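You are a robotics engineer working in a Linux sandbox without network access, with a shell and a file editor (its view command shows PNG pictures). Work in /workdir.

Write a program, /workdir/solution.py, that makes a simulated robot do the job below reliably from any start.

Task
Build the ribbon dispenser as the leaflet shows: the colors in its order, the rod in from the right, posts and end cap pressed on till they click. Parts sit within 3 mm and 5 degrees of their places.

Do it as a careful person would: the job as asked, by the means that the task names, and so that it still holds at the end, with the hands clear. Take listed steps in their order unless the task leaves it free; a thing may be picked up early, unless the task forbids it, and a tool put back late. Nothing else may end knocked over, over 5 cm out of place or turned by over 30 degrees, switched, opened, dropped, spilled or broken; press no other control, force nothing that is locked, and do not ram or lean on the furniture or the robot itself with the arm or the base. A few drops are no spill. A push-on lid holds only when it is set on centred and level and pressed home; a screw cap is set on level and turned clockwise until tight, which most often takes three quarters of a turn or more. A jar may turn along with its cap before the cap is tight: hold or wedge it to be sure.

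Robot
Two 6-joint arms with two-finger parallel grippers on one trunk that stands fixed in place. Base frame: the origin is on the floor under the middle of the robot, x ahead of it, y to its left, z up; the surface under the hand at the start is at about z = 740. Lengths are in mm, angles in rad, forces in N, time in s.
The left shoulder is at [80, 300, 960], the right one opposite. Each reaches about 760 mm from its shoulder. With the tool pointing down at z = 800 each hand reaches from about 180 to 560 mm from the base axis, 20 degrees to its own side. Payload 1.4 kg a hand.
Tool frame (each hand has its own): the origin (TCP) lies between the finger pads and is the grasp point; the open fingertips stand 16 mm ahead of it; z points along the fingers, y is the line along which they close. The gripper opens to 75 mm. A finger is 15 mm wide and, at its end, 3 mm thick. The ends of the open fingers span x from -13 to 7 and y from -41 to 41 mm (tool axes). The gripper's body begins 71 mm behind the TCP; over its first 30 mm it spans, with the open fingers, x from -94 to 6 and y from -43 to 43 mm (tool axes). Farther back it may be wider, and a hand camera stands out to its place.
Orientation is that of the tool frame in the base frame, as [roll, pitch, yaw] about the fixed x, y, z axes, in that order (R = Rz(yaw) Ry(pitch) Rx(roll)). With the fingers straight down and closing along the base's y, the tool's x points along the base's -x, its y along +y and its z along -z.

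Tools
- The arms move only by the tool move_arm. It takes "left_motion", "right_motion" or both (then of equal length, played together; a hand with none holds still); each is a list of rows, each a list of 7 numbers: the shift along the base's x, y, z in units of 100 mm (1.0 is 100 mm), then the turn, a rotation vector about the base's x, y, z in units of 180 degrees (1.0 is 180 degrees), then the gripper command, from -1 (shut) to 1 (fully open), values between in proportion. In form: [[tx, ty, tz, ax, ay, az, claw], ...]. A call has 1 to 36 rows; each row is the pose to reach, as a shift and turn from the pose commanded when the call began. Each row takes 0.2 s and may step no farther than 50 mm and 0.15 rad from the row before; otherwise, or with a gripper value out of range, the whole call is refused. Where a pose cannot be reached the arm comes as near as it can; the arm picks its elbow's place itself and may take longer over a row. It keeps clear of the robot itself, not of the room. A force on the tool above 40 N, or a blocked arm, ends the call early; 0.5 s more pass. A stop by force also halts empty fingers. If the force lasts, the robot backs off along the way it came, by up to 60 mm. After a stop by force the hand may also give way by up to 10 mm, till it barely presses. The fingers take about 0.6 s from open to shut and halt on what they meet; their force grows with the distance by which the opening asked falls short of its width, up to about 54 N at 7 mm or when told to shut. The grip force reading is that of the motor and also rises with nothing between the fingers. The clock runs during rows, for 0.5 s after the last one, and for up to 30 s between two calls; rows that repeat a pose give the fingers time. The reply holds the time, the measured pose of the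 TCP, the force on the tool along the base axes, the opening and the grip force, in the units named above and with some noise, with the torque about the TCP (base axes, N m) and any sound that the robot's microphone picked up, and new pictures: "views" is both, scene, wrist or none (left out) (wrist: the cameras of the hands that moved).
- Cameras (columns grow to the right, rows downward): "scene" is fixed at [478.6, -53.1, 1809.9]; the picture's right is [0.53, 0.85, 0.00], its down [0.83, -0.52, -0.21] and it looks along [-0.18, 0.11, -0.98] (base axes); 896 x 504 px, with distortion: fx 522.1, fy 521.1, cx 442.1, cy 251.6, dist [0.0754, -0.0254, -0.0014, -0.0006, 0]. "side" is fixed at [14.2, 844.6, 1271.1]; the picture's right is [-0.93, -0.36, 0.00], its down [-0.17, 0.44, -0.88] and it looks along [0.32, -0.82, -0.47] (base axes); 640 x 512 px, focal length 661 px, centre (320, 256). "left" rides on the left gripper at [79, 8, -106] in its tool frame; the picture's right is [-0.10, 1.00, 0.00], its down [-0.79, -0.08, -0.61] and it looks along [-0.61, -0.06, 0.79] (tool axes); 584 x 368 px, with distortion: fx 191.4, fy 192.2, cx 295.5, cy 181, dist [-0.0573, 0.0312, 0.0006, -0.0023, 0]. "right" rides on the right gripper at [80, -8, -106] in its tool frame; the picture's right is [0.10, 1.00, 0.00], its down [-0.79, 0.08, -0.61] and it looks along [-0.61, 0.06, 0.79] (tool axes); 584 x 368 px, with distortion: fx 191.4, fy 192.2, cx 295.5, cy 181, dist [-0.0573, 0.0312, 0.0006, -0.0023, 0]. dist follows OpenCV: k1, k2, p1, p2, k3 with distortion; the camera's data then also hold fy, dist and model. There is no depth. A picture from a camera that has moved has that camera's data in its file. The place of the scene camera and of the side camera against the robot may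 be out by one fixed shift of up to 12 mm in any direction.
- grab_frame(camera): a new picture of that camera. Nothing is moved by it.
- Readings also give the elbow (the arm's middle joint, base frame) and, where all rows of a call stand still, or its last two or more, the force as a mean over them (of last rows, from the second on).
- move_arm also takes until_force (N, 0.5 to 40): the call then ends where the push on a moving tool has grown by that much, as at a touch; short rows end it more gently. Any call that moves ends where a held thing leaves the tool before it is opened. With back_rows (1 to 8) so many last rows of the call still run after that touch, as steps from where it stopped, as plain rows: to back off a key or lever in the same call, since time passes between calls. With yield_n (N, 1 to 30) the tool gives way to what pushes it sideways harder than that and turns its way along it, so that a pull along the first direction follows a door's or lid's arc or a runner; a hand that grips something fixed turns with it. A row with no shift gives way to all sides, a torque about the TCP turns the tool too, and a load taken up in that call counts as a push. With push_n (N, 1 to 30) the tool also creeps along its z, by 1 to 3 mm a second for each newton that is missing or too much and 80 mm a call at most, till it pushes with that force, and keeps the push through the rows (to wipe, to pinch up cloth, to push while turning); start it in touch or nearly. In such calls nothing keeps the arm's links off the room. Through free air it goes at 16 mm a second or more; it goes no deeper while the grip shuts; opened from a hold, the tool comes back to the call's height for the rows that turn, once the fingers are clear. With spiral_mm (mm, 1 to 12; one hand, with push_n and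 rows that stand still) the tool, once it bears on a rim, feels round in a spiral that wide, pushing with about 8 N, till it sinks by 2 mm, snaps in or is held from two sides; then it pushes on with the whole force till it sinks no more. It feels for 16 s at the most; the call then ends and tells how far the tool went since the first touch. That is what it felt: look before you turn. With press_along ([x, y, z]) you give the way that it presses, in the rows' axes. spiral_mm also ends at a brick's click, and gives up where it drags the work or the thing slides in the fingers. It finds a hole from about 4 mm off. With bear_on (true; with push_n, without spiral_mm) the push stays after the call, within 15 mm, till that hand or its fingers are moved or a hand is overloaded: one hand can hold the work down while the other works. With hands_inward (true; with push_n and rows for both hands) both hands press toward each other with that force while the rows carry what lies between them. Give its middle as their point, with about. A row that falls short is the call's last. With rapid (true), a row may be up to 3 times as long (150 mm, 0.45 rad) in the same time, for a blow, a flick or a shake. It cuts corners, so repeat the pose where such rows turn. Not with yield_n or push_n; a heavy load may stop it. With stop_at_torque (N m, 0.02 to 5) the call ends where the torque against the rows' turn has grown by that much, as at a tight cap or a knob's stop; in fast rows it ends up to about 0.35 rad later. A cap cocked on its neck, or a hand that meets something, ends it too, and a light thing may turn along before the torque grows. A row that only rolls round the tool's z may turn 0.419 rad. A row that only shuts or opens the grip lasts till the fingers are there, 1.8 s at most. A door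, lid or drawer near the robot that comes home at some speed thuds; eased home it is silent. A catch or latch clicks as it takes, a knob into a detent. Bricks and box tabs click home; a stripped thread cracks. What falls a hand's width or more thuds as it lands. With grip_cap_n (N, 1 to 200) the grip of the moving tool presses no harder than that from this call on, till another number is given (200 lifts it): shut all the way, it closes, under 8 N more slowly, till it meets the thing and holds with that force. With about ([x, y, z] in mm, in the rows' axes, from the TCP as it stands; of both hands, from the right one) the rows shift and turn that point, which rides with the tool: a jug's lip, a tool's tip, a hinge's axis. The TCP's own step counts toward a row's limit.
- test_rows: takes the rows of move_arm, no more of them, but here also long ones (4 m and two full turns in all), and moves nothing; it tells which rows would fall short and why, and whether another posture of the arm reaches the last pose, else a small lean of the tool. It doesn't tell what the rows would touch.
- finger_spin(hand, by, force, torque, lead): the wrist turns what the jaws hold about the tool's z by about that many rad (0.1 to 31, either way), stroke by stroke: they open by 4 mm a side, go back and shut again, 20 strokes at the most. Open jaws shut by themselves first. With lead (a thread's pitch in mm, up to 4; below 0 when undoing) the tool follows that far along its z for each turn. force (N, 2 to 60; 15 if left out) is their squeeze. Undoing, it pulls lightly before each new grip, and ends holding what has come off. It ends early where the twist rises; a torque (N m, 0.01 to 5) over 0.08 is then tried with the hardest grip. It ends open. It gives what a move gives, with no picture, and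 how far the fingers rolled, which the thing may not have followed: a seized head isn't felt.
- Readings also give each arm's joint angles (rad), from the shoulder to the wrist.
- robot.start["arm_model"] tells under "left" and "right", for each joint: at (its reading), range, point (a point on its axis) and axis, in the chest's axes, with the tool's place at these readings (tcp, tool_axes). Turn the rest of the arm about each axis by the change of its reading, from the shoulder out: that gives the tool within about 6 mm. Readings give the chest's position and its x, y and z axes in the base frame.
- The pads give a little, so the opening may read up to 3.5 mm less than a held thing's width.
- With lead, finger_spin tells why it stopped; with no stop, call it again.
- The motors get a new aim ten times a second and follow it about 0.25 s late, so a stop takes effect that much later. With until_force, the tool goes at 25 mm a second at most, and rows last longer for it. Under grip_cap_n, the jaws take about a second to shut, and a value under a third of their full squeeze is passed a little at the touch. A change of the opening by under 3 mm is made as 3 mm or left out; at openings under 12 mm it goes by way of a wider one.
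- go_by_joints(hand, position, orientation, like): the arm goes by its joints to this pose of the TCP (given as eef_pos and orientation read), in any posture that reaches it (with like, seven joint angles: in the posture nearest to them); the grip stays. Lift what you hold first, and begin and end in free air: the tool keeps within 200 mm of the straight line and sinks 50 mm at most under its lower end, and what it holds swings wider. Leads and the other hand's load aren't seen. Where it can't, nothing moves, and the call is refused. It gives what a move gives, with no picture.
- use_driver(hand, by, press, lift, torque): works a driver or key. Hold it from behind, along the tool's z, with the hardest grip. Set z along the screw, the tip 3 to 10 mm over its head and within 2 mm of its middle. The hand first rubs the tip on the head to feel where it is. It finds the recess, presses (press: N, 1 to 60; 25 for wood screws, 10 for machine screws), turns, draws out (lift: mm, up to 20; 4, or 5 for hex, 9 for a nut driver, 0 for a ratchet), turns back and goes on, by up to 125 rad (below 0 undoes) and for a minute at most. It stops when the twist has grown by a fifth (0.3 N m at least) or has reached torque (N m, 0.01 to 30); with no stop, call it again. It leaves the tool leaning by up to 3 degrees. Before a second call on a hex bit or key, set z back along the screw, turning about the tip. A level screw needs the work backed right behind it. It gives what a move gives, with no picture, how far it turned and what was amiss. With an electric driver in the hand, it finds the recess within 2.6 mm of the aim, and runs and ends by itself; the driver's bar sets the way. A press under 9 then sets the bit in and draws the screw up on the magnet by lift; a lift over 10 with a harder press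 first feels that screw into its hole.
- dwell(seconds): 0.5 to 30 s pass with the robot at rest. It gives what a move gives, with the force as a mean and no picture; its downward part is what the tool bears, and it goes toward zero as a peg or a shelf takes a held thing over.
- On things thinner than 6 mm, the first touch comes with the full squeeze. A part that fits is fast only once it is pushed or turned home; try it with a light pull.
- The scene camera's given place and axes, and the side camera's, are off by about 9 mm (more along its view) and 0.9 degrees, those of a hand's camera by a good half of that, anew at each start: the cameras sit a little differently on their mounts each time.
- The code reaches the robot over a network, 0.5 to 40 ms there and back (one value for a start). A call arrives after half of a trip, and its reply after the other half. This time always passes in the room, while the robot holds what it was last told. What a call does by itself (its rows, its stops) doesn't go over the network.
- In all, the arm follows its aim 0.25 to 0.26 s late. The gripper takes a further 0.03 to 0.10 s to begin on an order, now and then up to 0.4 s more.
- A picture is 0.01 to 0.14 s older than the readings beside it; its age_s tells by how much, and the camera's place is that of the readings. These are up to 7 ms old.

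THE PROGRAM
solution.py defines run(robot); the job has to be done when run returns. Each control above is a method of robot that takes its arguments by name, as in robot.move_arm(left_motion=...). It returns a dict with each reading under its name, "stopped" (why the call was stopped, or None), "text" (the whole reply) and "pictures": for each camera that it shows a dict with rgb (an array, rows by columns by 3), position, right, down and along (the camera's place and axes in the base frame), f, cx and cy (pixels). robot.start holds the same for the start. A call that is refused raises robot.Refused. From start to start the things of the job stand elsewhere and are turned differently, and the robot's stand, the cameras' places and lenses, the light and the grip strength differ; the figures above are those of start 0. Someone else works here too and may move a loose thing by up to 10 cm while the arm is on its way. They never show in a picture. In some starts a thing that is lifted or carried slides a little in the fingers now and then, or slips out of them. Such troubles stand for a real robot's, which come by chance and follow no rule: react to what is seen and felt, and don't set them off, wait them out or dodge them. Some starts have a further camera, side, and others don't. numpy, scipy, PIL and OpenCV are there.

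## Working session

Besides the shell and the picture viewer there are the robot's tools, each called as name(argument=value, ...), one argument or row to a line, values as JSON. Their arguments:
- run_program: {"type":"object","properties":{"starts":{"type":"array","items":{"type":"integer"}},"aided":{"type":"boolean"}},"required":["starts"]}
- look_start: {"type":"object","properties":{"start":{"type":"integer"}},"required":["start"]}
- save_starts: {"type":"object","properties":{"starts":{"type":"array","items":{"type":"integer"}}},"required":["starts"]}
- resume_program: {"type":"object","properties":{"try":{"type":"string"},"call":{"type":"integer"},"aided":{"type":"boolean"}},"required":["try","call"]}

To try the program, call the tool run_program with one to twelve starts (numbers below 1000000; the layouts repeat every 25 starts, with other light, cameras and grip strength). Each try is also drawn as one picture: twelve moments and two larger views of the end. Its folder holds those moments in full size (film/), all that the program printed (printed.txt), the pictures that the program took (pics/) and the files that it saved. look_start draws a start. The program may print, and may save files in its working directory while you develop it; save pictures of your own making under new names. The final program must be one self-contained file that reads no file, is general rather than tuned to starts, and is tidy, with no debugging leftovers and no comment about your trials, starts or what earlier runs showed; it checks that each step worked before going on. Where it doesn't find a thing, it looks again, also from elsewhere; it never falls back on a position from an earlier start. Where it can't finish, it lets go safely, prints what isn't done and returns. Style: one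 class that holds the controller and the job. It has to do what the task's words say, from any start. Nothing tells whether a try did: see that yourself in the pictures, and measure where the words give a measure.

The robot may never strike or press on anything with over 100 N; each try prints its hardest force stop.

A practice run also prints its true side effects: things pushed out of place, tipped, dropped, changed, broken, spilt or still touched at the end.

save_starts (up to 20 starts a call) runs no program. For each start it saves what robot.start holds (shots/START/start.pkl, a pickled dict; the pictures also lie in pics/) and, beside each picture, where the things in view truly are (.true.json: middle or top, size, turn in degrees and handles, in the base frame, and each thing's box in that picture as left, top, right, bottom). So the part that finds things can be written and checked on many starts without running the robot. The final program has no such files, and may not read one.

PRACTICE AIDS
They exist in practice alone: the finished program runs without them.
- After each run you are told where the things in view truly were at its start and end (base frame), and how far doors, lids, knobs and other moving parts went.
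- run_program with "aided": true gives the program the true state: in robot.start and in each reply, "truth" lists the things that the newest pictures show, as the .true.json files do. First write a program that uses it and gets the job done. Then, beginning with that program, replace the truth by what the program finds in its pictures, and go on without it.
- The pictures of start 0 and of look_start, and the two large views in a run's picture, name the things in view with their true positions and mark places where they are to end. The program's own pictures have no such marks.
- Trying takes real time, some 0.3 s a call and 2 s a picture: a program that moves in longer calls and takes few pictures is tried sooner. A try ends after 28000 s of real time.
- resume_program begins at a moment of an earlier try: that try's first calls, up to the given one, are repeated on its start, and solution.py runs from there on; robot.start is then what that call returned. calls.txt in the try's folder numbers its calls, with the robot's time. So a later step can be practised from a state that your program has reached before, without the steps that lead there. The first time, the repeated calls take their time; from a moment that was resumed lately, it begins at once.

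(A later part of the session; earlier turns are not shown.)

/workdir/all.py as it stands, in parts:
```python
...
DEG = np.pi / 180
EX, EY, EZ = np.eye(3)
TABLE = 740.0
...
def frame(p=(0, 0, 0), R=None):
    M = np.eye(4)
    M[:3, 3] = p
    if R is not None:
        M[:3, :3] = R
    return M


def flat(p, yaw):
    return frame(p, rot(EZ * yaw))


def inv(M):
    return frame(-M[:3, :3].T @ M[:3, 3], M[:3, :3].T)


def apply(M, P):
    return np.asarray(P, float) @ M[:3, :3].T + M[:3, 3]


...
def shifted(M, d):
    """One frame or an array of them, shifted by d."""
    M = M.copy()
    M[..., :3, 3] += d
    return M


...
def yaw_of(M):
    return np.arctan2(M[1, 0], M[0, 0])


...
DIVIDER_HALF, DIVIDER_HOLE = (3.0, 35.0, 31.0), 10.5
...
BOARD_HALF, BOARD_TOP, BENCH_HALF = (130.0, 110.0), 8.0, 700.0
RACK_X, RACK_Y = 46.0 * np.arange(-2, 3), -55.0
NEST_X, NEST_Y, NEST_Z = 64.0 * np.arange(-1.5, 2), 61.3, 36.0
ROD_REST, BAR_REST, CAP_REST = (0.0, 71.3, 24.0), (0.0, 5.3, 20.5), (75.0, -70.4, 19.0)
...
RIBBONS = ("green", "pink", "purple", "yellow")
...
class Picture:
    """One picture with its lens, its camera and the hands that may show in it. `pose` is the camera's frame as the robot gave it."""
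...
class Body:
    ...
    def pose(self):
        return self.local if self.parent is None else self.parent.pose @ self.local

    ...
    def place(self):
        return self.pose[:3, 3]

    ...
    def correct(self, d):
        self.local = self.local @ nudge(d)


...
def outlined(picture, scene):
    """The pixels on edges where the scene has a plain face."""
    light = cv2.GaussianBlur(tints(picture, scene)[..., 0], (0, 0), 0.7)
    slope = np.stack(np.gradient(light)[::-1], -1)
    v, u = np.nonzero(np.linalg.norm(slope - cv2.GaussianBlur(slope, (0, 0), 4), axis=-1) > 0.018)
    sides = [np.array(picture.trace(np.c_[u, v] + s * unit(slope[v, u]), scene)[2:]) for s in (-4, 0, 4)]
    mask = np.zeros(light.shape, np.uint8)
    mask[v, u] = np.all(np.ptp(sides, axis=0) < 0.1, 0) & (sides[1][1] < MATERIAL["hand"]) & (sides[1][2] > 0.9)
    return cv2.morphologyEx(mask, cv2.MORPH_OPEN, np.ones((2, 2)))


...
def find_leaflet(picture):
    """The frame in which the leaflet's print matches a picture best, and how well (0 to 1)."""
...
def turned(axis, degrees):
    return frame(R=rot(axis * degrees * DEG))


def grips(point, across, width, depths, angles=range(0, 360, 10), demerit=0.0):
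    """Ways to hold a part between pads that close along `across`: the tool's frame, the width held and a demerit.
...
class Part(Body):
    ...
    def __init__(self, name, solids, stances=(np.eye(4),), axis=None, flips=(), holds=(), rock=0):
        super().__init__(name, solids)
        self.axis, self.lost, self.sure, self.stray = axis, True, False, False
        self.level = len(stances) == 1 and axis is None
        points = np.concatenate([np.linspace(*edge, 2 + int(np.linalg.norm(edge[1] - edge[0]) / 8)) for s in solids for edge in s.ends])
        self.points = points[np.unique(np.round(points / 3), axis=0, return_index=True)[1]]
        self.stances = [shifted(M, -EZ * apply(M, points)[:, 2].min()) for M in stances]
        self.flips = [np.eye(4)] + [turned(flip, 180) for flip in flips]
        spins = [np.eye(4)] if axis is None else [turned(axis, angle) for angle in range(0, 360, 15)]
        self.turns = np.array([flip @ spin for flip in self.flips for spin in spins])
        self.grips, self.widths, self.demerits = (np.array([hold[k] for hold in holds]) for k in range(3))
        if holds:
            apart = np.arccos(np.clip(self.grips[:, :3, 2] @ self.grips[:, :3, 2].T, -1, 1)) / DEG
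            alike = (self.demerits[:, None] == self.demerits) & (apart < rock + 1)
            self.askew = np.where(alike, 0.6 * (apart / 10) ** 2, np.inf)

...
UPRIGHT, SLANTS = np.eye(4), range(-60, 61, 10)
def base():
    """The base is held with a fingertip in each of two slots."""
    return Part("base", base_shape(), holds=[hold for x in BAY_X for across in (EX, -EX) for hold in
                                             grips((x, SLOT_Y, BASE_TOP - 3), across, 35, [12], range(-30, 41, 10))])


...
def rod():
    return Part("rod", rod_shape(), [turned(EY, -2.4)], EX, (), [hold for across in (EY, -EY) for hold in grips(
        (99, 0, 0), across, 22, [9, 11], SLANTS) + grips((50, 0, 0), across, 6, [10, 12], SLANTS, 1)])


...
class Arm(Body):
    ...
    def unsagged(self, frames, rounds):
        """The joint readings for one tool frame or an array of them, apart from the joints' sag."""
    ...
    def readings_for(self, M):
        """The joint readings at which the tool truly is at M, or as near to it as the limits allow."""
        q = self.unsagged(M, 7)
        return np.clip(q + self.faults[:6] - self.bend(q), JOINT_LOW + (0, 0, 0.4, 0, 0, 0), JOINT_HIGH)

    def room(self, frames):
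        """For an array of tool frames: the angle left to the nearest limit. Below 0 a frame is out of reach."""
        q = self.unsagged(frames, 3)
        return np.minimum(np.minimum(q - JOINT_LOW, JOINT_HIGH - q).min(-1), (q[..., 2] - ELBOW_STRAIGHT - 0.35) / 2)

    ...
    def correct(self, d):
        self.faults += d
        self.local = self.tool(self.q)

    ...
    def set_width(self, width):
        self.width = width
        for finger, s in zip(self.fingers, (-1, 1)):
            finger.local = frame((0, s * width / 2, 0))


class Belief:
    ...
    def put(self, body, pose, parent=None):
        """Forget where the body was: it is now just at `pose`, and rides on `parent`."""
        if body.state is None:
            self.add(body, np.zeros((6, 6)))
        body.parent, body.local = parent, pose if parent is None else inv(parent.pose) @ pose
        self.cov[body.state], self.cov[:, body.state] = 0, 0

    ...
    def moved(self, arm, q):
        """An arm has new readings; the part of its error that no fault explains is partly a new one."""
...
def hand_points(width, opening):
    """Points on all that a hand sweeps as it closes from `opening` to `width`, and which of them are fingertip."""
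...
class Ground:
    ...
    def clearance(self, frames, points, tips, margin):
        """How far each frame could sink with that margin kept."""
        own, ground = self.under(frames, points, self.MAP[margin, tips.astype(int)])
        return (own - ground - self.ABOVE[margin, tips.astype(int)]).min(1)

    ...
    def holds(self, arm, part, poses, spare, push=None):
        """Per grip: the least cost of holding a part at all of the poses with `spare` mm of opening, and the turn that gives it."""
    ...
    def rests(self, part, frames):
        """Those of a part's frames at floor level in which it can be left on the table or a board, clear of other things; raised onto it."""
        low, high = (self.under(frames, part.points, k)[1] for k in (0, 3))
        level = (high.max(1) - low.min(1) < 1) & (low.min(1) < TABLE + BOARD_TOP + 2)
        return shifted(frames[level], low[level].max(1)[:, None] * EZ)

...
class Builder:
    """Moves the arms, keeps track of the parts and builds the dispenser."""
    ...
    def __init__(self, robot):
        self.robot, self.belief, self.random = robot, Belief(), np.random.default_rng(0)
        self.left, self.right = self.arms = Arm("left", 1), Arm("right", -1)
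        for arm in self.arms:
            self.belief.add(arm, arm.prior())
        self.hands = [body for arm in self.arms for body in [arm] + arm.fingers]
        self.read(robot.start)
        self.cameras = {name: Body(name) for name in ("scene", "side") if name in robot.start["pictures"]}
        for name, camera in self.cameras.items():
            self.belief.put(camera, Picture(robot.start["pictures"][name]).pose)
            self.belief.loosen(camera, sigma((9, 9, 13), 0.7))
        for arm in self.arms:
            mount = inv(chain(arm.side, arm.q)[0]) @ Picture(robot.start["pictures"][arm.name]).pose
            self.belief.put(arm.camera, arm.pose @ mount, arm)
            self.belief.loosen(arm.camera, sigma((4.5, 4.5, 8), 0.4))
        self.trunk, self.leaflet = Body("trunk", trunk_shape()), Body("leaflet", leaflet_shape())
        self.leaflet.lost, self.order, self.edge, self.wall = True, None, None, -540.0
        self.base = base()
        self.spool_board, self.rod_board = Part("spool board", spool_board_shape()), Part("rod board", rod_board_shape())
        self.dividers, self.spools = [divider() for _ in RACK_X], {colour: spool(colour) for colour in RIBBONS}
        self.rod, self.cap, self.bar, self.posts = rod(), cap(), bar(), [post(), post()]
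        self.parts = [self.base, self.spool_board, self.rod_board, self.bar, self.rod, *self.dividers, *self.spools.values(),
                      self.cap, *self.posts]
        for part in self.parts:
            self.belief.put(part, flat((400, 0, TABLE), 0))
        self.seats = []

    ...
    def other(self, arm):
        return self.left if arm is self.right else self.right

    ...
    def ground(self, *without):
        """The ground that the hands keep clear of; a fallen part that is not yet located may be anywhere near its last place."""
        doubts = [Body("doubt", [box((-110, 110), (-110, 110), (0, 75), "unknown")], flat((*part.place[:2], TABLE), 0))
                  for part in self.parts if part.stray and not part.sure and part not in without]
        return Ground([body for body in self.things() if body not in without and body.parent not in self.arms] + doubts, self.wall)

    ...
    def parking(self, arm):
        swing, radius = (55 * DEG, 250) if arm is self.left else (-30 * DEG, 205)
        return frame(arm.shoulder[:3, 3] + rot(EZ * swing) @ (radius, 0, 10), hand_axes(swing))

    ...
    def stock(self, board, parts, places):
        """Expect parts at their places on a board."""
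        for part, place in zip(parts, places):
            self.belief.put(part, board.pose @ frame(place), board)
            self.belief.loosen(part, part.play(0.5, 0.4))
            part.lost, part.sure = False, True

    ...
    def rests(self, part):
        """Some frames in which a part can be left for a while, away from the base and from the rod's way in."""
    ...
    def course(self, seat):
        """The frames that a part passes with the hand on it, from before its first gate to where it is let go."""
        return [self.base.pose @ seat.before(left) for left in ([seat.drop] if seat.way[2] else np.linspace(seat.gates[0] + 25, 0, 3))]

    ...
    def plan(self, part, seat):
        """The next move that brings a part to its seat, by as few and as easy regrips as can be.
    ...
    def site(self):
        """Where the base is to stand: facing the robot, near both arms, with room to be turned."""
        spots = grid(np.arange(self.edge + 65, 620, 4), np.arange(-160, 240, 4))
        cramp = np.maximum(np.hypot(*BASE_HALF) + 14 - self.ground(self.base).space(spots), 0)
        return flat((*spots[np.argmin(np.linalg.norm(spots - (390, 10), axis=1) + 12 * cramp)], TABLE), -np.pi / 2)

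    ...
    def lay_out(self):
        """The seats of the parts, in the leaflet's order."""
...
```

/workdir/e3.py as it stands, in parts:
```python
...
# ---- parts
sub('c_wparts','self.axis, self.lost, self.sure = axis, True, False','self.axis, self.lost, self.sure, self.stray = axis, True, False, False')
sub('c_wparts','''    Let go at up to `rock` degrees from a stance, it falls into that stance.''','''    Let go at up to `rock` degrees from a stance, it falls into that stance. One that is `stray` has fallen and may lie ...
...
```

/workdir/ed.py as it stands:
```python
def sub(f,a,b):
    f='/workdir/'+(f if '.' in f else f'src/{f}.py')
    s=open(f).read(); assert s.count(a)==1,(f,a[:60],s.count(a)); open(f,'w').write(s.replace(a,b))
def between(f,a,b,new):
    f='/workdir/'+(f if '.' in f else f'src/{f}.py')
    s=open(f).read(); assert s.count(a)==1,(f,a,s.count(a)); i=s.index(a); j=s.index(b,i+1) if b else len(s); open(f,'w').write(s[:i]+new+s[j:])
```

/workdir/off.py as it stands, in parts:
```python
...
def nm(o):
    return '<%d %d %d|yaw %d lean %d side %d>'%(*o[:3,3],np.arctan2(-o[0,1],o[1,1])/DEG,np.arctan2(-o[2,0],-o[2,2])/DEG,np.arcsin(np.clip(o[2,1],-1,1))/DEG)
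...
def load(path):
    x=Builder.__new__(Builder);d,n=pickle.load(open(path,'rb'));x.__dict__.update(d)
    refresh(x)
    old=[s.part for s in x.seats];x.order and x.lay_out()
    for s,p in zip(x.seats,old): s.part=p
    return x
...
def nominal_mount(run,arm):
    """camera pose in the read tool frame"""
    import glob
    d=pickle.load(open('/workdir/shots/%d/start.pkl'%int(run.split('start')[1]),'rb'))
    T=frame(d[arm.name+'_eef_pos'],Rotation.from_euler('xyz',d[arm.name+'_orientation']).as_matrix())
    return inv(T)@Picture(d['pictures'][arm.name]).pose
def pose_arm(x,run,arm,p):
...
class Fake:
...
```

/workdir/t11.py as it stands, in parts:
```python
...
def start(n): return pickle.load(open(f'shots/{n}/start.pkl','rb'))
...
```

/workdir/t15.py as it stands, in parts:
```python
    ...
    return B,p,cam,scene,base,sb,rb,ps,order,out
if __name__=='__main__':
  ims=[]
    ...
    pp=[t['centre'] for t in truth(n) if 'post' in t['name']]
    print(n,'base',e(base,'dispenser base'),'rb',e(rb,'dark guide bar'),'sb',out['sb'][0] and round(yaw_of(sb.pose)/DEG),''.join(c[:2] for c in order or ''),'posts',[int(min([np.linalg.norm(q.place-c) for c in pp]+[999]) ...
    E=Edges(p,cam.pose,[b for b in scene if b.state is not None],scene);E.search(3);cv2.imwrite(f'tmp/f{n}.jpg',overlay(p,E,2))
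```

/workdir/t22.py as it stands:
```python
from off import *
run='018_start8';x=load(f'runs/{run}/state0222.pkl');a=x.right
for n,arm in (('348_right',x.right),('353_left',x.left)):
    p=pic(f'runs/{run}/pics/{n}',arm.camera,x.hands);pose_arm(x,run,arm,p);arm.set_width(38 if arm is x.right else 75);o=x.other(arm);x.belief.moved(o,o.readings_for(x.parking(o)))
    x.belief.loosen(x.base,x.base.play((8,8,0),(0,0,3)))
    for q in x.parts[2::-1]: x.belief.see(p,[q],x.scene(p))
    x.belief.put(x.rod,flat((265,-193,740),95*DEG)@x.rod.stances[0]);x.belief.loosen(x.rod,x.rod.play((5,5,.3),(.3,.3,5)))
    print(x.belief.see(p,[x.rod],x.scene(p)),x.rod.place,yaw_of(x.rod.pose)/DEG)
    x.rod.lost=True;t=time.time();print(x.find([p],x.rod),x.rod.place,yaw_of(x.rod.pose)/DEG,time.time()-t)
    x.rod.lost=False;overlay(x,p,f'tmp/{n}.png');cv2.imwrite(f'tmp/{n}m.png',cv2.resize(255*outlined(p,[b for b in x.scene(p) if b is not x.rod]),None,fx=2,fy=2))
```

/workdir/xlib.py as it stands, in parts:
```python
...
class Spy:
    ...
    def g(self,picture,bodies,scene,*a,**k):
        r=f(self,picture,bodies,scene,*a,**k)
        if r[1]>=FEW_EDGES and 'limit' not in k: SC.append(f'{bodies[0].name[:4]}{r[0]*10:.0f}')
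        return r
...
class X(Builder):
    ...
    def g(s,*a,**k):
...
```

View /workdir/tmp/a.png

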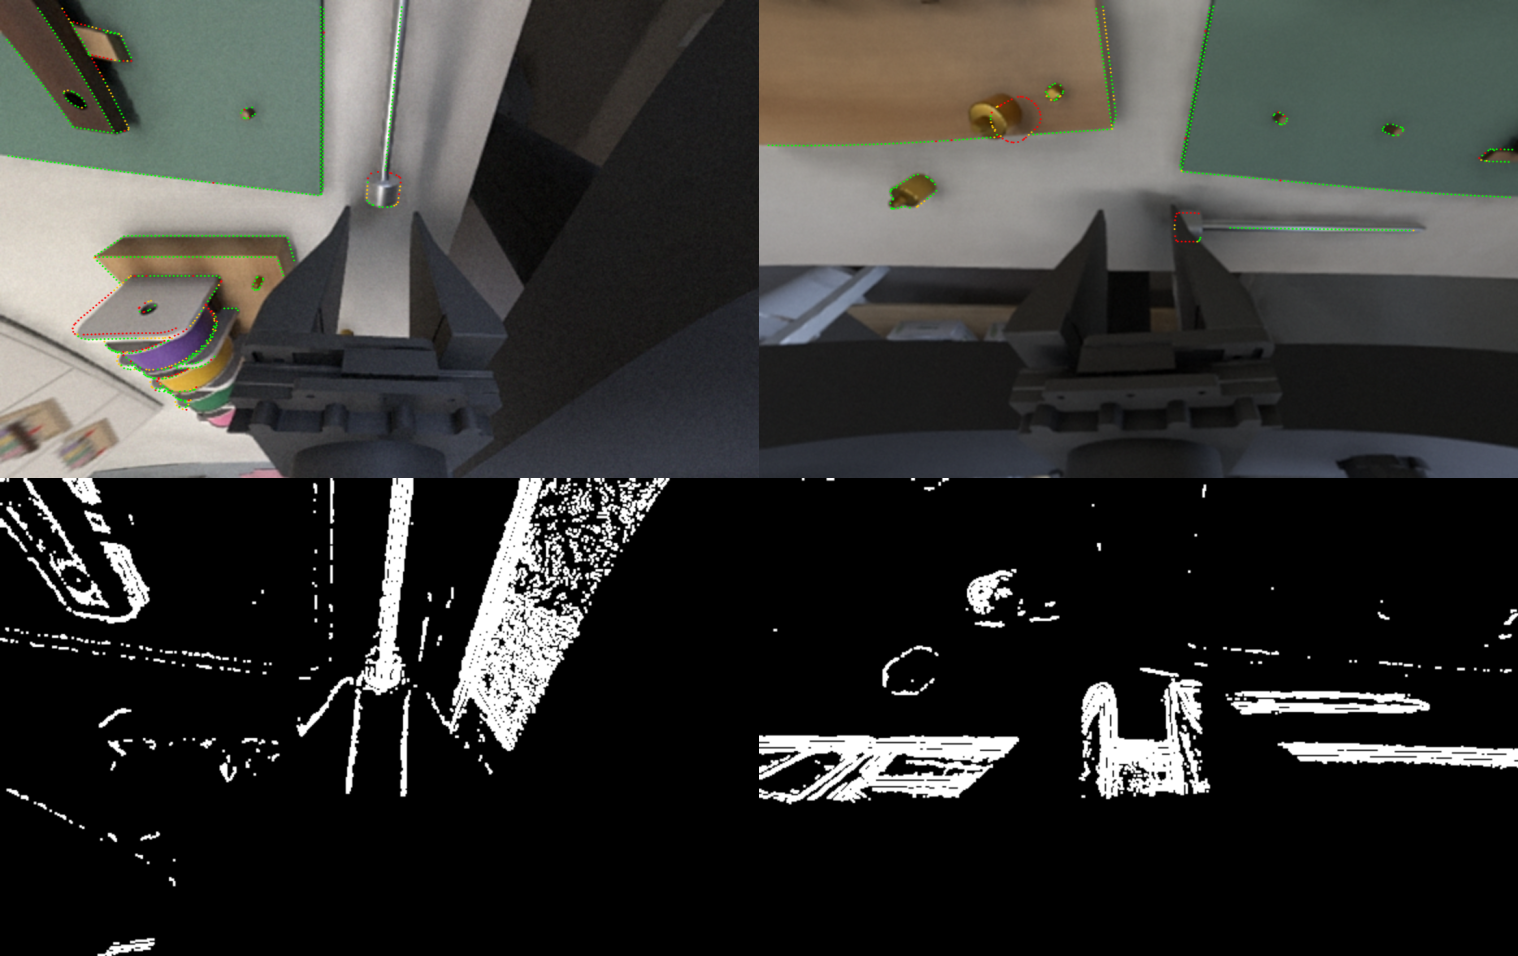

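```bash
cd /workdir && python3 - <<'E'
from ed import *
sub('c_wfind','''    v, u = np.nonzero(np.linalg.norm(slope - cv2.GaussianBlur(slope, (0, 0), 4), axis=-1) > 0.018)
''','''    v, u = np.nonzero(np.linalg.norm([slope, slope - cv2.GaussianBlur(slope, (0, 0), 4)], axis=-1).min(0) > 0.018)
''')
E
python3 t22.py; cat > t23.py <<'E'
from off import *
def watch(x,seat,part):
    t=time.time();arm,hold,width,end,rest=x.plan(part,seat);print('plan',arm.name,nm(hold),nm(end),rest is not None and nm(rest),round(time.time()-t,1))
    if rest is not None: return
    o=x.other(arm);x.belief.moved(o,o.readings_for(x.parking(o)))
    aim=lambda left: shifted(end,(left-seat.drop)*(x.base.pose[:3,:3]@-seat.way))
    x.belief.moved(arm,arm.readings_for(aim(seat.gates[0]+18)));arm.set_width(width);x.belief.put(part,arm.pose@inv(hold),arm);arm.held=part
    x.travel=lambda a,M,w: print('   watcher',nm(M),'dist',np.linalg.norm(apply(M,a.camera.local[:3,3])-part.place).round())
    V=x.vantage
    def v(*a):
        r=V(*a);print('   cost',round(r[0],2),end='');return r
    x.vantage=v
    t=time.time();x.watch(arm,seat,[arm.readings_for(aim(seat.gates[0]+l)) for l in (22,-10)]);print('   t',round(time.time()-t,1))
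x=load('runs/020_start17/state0229.pkl');watch(x,x.seats[9],x.rod)
x=load('runs/020_start1/state0088.pkl');watch(x,x.seats[4],x.dividers[1])
x=load('runs/020_start1/state0037.pkl');watch(x,x.seats[0],x.dividers[1])
x=load('runs/018_start8/state0222.pkl');watch(x,x.seats[9],x.rod)
x=load('runs/018_start8/state0222.pkl');[watch(x,x.seats[11],p) for p in x.posts]
E
ls runs/020_start1/*.pkl | tr '\n' ' '; python3 t23.py
```

```text
(np.float64(0.7291486033705066), np.float64(61.47426143231183)) [ 264.29 -196.85  747.21] 89.69999003786742
True [ 263.73 -169.08  747.36] 89.85836480106211 0.9347987174987793
(np.float64(0.7656376906319843), np.float64(63.716630385683175)) [ 261.31 -193.07  747.23] 88.8887418523778
True [ 261.44 -196.79  747.29] 88.79972418402166 0.8813071250915527
runs/020_start1/state0011.pkl runs/020_start1/state0037.pkl runs/020_start1/state0052.pkl runs/020_start1/state0066.pkl runs/020_start1/state0088.pkl runs/020_start1/state0104.pkl Traceback (most recent call last):
  File "/workdir/t23.py", line 14, in <module>
    x=load('runs/020_start17/state0229.pkl');watch(x,x.seats[9],x.rod)
                                             ~~~~~^^^^^^^^^^^^^^^^^^^^
  File "/workdir/t23.py", line 3, in watch
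    t=time.time();arm,hold,width,end,rest=x.plan(part,seat);print('plan',arm.name,nm(hold),nm(end),rest is not None and nm(rest),round(time.time()-t,1))
                                          ~~~~~~^^^^^^^^^^^
  File "all.py", line 1742, in plan
    raise Halt(f"no hand can bring the {part.name} to its place")
<run_path>.Halt: no hand can bring the rod to its place
```

```bash
cd /workdir && cat > t25.py <<'E'
from off import *
x=load('runs/020_start17/state0229.pkl');seat=x.seats[9];g=x.ground(x.rod);c=x.course(seat)
a=x.right;print(x.wall,x.edge)
sh=lambda t: print(t.reshape(-1,13)[[0,1,2,4,5,6]].round(1))
sh(g.holds(a,x.rod,[x.rod.pose],16)[0]);sh(g.holds(a,x.rod,c,9)[0])
r=x.rests(x.rod);print(len(r),[ (*M[:2,3].round().tolist(),round(yaw_of(M)/DEG)) for M in r[:30]])
M=x.rod.pose@x.rod.turns[:,None]@x.rod.grips[[6,58]]
for T in M.reshape(-1,4,4):
    if T[2,2]<-.8: print(nm(T),a.unsagged(T,3),a.room(T[None]),g.clearance(T[None],*hand_points(22,38),0))
E
python3 t25.py
```

```text
-669.7879517366364 393.1636725312883
[[inf 4.  2.7 2.6 inf inf inf inf inf inf inf inf inf]
 [inf 3.8 2.2 2.1 inf inf inf inf inf inf inf inf inf]
 [inf inf inf inf inf inf inf inf inf inf inf inf inf]
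 [inf inf inf inf inf inf inf 1.6 2.5 inf inf inf inf]
 [inf inf inf inf inf inf inf 1.6 1.7 inf inf inf inf]
 [inf inf inf inf inf inf inf inf inf inf inf inf inf]]
[[inf inf inf inf inf inf 0.8 0.8 0.9 1.3 1.8 3.  inf]
 [inf inf inf inf inf inf 0.8 0.8 0.9 1.3 1.8 2.9 inf]
 [inf inf inf inf inf inf inf inf inf inf inf inf inf]
 [inf inf 1.9 inf inf inf inf inf inf inf inf inf inf]
 [inf inf 1.9 1.3 inf inf inf inf inf inf inf inf inf]
 [inf inf inf inf inf inf inf inf inf inf inf inf inf]]
9 [(639.0, -4.0, -59), (642.0, -480.0, 47), (645.0, 142.0, -107), (634.0, 33.0, 69), (653.0, -16.0, -69), (614.0, 32.0, -96), (641.0, -537.0, 15), (646.0, 25.0, -54), (622.0, 20.0, -67)]
<661 -319 771|yaw -67 lean 0 side 0> [-0.09  1.48  0.25  1.41  0.01  1.04] [-0.17] [7.47]
<661 -319 771|yaw 112 lean 0 side 0> [ 0.03  1.47  0.25  1.41  0.01 -1.97] [-0.17] [7.46]
<659 -320 771|yaw -67 lean 0 side 15> [-0.13  1.48  0.25  1.18  0.14  1.02] [-0.17] [2.1]
<659 -320 771|yaw 112 lean 0 side -15> [ 0.    1.3   0.61  0.98  0.11 -1.98] [0.01] [2.09]
<657 -321 770|yaw -67 lean 0 side 30> [-0.17  1.24  0.82  0.62  0.28  1.03] [0.11] [-2.46]
<657 -321 770|yaw 112 lean 0 side -30> [-0.03  1.02  1.27  0.36  0.22 -1.98] [0.08] [-2.47]
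<666 -317 770|yaw -67 lean 0 side -29> [-0.04  1.54  0.25  1.83 -0.2   1.15] [-0.29] [-2.46]
<666 -317 770|yaw 112 lean 0 side 29> [ 0.08  1.53  0.25  1.85 -0.14 -1.89] [-0.32] [-2.47]
<664 -318 771|yaw -67 lean 0 side -14> [-0.06  1.5   0.25  1.62 -0.11  1.09] [-0.17] [2.11]
<664 -318 771|yaw 112 lean 0 side 14> [ 0.06  1.49  0.25  1.64 -0.07 -1.94] [-0.17] [2.09]
```

```bash
cd /workdir && python3 - <<'E'
from ed import *
sub('c_wparts','''        (99, 0, 0), across, 22, [9, 11], SLANTS) + grips((50, 0, 0), across, 6, [10, 12], SLANTS, 1)])''','''        (99, 0, 0), across, 22, [9, 11, 12.5], SLANTS) + grips((25, 0, 0), across, 6, [10, 12], SLANTS, 1)])''')
sub('c_wparts','for angle in range(0, 360, 15)]','for angle in range(0, 360, 10)]')
E
cat > t26.py <<'E'
"""plan the whole job on every layout, with random arm faults"""
from off import *
def setup(s,seed):
    x=Builder(Fake(s));rng=np.random.default_rng(seed);T={}
    for f in glob.glob(f'shots/{s}/pics/*.true.json')+glob.glob(f'shots/{s+25}/pics/*.true.json'):
        d=json.load(open(f));d=d if isinstance(d,list) else d.get('things',d.get('truth'))
        for t in d: T.setdefault(t['name'],{})[tuple(t['centre'])]=t
    one=lambda n: list(T[n].values())[0]
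    for a in x.arms:
        a.correct(rng.multivariate_normal(np.zeros(24),x.belief.cov[a.state,a.state]));x.belief.moved(a,a.readings_for(x.parking(a)))
    x.stock(x.spool_board, x.dividers, [(u, RACK_Y, BOARD_TOP + DIVIDER_HALF[2]) for u in RACK_X]);x.stock(x.rod_board, (x.rod, x.bar, x.cap), (ROD_REST, BAR_REST, CAP_REST))
    x.stock(x.spool_board,[x.spools[c] for c in ('yellow','purple','pink','green')],[(u,NEST_Y,NEST_Z) for u in NEST_X])
    for p,n in ((x.base,'dispenser base'),(x.spool_board,'spool board'),(x.rod_board,'rod board')):
        t=one(n);x.belief.put(p,flat((*t['centre'][:2],TABLE),t['yaw']*DEG));p.lost=False;p.sure=True
    P=list(T['brass guide post'].values());P=[P[0],max(P,key=lambda t:np.linalg.norm(np.subtract(t['centre'],P[0]['centre'])))]
    for p,t in zip(x.posts,P):
        x.belief.put(p,flat(t['centre'],rng.uniform(0,7))@(turned(EY,90) if t['centre'][2]<760 else np.eye(4)));p.lost=False;p.sure=True
    pic=Picture(x.robot.start['pictures']['scene'],x.cameras['scene'],x.hands);M,m=find_leaflet(pic);x.belief.put(x.leaflet,M);x.leaflet.lost=False
    x.edge = min(apply(board.pose, board.points)[:, 0].min() for board in x.parts[1:3]);x.wall=(x.spool_board.place+x.rod_board.place)[1]/2-700
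    x.order=['pink','green','yellow','purple'];x.lay_out();x.belief.put(x.base,x.site());return x
def prep(x,part,seat):
    out=''
    for k in range(5):
        for tries in range(3):
            try: arm,hold,w,end,rest=x.plan(part,seat);break
            except Halt: out+='?'
        else: return out+'FAIL'
        out+=arm.name[0]
        if rest is None: return out
        x.belief.put(part,rest)
    return out+'LOOP'
if __name__=='__main__':
  for s in map(int,sys.argv[2:] or range(25)):
    t=time.time();x=setup(s,int(sys.argv[1])*100+s);out=[]
    for seat in x.seats:
        if x.rod in seat.parts: out.append('('+' '.join(prep(x,p,q) for p,q in zip(x.posts,x.seats[-3:-1]))+')')
        spare = [part for part in seat.parts if all(part is not other.part for other in x.seats)]
        part = min(spare, key=lambda part: np.linalg.norm(part.place - apply(x.base.pose, seat.local[:3, 3])))
        out.append(prep(x,part,seat));x.belief.put(part,x.base.pose@seat.local,x.base);seat.part=part
    print(s,x.base.place[:2].round(),' '.join(out),round(time.time()-t),flush=True)
E
(python3 t26.py 1 $(seq 0 12) > tmp/o1 2>&1 & python3 t26.py 1 $(seq 13 24) > tmp/o2 2>&1; wait); cat tmp/o1 tmp/o2
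```

```text
Traceback (most recent call last):
  File "/workdir/t26.py", line 34, in <module>
    t=time.time();x=setup(s,int(sys.argv[1])*100+s);out=[]
                    ~~~~~^^^^^^^^^^^^^^^^^^^^^^^^^^
  File "/workdir/t26.py", line 14, in setup
    t=one(n);x.belief.put(p,flat((*t['centre'][:2],TABLE),t['yaw']*DEG));p.lost=False;p.sure=True
  File "/workdir/t26.py", line 8, in <lambda>
    one=lambda n: list(T[n].values())[0]
                       ~^^^
KeyError: 'rod board'
13 [391.   0.] l l l l l l l l l (rr rr) r rl r r r 14
Traceback (most recent call last):
  File "/workdir/t26.py", line 34, in <module>
    t=time.time();x=setup(s,int(sys.argv[1])*100+s);out=[]
                    ~~~~~^^^^^^^^^^^^^^^^^^^^^^^^^^
  File "/workdir/t26.py", line 14, in setup
    t=one(n);x.belief.put(p,flat((*t['centre'][:2],TABLE),t['yaw']*DEG));p.lost=False;p.sure=True
  File "/workdir/t26.py", line 8, in <lambda>
    one=lambda n: list(T[n].values())[0]
                       ~^^^
KeyError: 'spool board'
```

```bash
cd /workdir && python3 - <<'E'
from ed import *
between('t26.py',"    for p,n in ((x.base,","    P=list(T[",'''    t=one('dispenser base');x.belief.put(x.base,flat((*t['centre'][:2],TABLE),t['yaw']*DEG))
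    t=one('dark guide bar');x.belief.put(x.rod_board,flat((*t['centre'][:2],TABLE),t['yaw']*DEG)@frame((0,-BAR_REST[1],0)))
    S=np.array([one(c+' ribbon spool')['centre'] for c in RIBBONS if c+' ribbon spool' in T],float);D=np.array(list(T.get('white divider',{})),float)
    if 'spool board' in T: t=one('spool board');x.belief.put(x.spool_board,flat((*t['centre'][:2],TABLE),t['yaw']*DEG))
    else: x.belief.put(x.spool_board,flat((*S.mean(0)[:2],TABLE),one('white divider')['yaw']*DEG)@frame((0,-NEST_Y,0)))
    for p in x.parts[:3]: p.lost=False;p.sure=True
''')
E
(python3 t26.py 1 $(seq 0 12) > tmp/o1 2>&1 & python3 t26.py 1 $(seq 13 24) > tmp/o2 2>&1; wait); cat tmp/o1 tmp/o2
```

```text
0 [390.   8.] l l l l l l l l l (rll ???FAIL) r rl l ???FAIL r 51
1 [452.   8.] l l l l l l l l l (rr rrr) r rl r r r 13
2 [391.  -4.] l l l l l l l l l (r rrr) r rl r r r 18
3 [384.   8.] l l l l l l l l l (???FAIL ???FAIL) r rl ???FAIL ???FAIL r 63
4 [378. 116.] l l l l l l l l l (ll ???FAIL) r l l ???FAIL r 23
5 [392.  24.] l l l l l l l l l (rl rr) r rl l r r 13
6 [390.  76.] l l l l l l l l l (rrl rr) r l l r r 18
7 [389.  32.] l l l l l l l l l (rrl rl) r rl l l r 18
8 [391.  52.] l l l l l l l l l (rrl rr) r rl l r r 20
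9 [390.   8.] l l l l l l l l l (rrl rr) r rl l r r 17
10 [386.  64.] l l l l l l l l l (rl ???FAIL) r rl l ???FAIL r 27
11 [391. -20.] l l l l l l l l l (rrr rr) r rl r r r 12
12 [389.  36.] l l l l l l l l l (r rl) r rl l r r 10
13 [391.   0.] l l l l l l l l l (rr rr) r rl r r r 14
14 [391. 164.] l l l l l l l l l (rll rr) r l l r l 17
15 [352. 140.] l l l l l l l l l (rl rrr) r l l r r 12
16 [391.   4.] l l l l l l l l l (r rr) r rl r r r 14
17 [461.   8.] l l l l l l l l l (rr rr) ?rr rl r r r 8
18 [390.   8.] l l l l l l l l l (rl rr) r rl l r r 13
19 [472.  32.] l l l l l l l l l (r ???FAIL) r rl r ???FAIL r 13
20 [375. 124.] l l l l l l l l l (ll rr) r l l r r 8
21 [373. -12.] l l l l l l l l l (rr rrr) r rl r r r 23
22 [391.  -4.] l l l l l l l l l (???FAIL ???FAIL) r rl ???FAIL rr r 30
23 [386.  40.] l l l l l l l l l (rrl rrr) r rl l r r 27
24 [391.   8.] l l l l l l l l l (rr rr) r rl r r r 11
```

```bash
cd /workdir && ls && wc -l src/*.py xlib.py
```

```text
all.py
armfit.py
armfit2.py
ba.py
crop.py
dev.py
devv.py
e1.py
e2.py
e3.py
e4.py
ed.py
explib.py
geofit.py
kin.py
lg.sh
mk.sh
mont.py
off.py
pics
resume.txt
runs
shots
solution.py
src
src_old
start0
t1.py
t10.py
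t11.py
t12.py
t13.py
t14.py
t15.py
t16.py
t17.py
t18.py
t19.py
t2.py
t20.py
t21.py
t22.py
t23.py
t24.py
t25.py
t26.py
t3.py
t4.py
t5.py
t6.py
t7.py
t8.py
t9.py
tmp
x1.py
x2.py
x3.py
x4.py
x5.py
x6.py
xlib.py
zoom.py
   109 src/a_geo.py
    58 src/b_arm.py
   199 src/b_shapes.py
   210 src/c_view.py
   133 src/c_wfind.py
   116 src/c_wparts.py
   253 src/d_belief.py
   104 src/d_ground.py
   661 src/e_control.py
   232 src/f_job.py
   125 xlib.py
  2200 total
```

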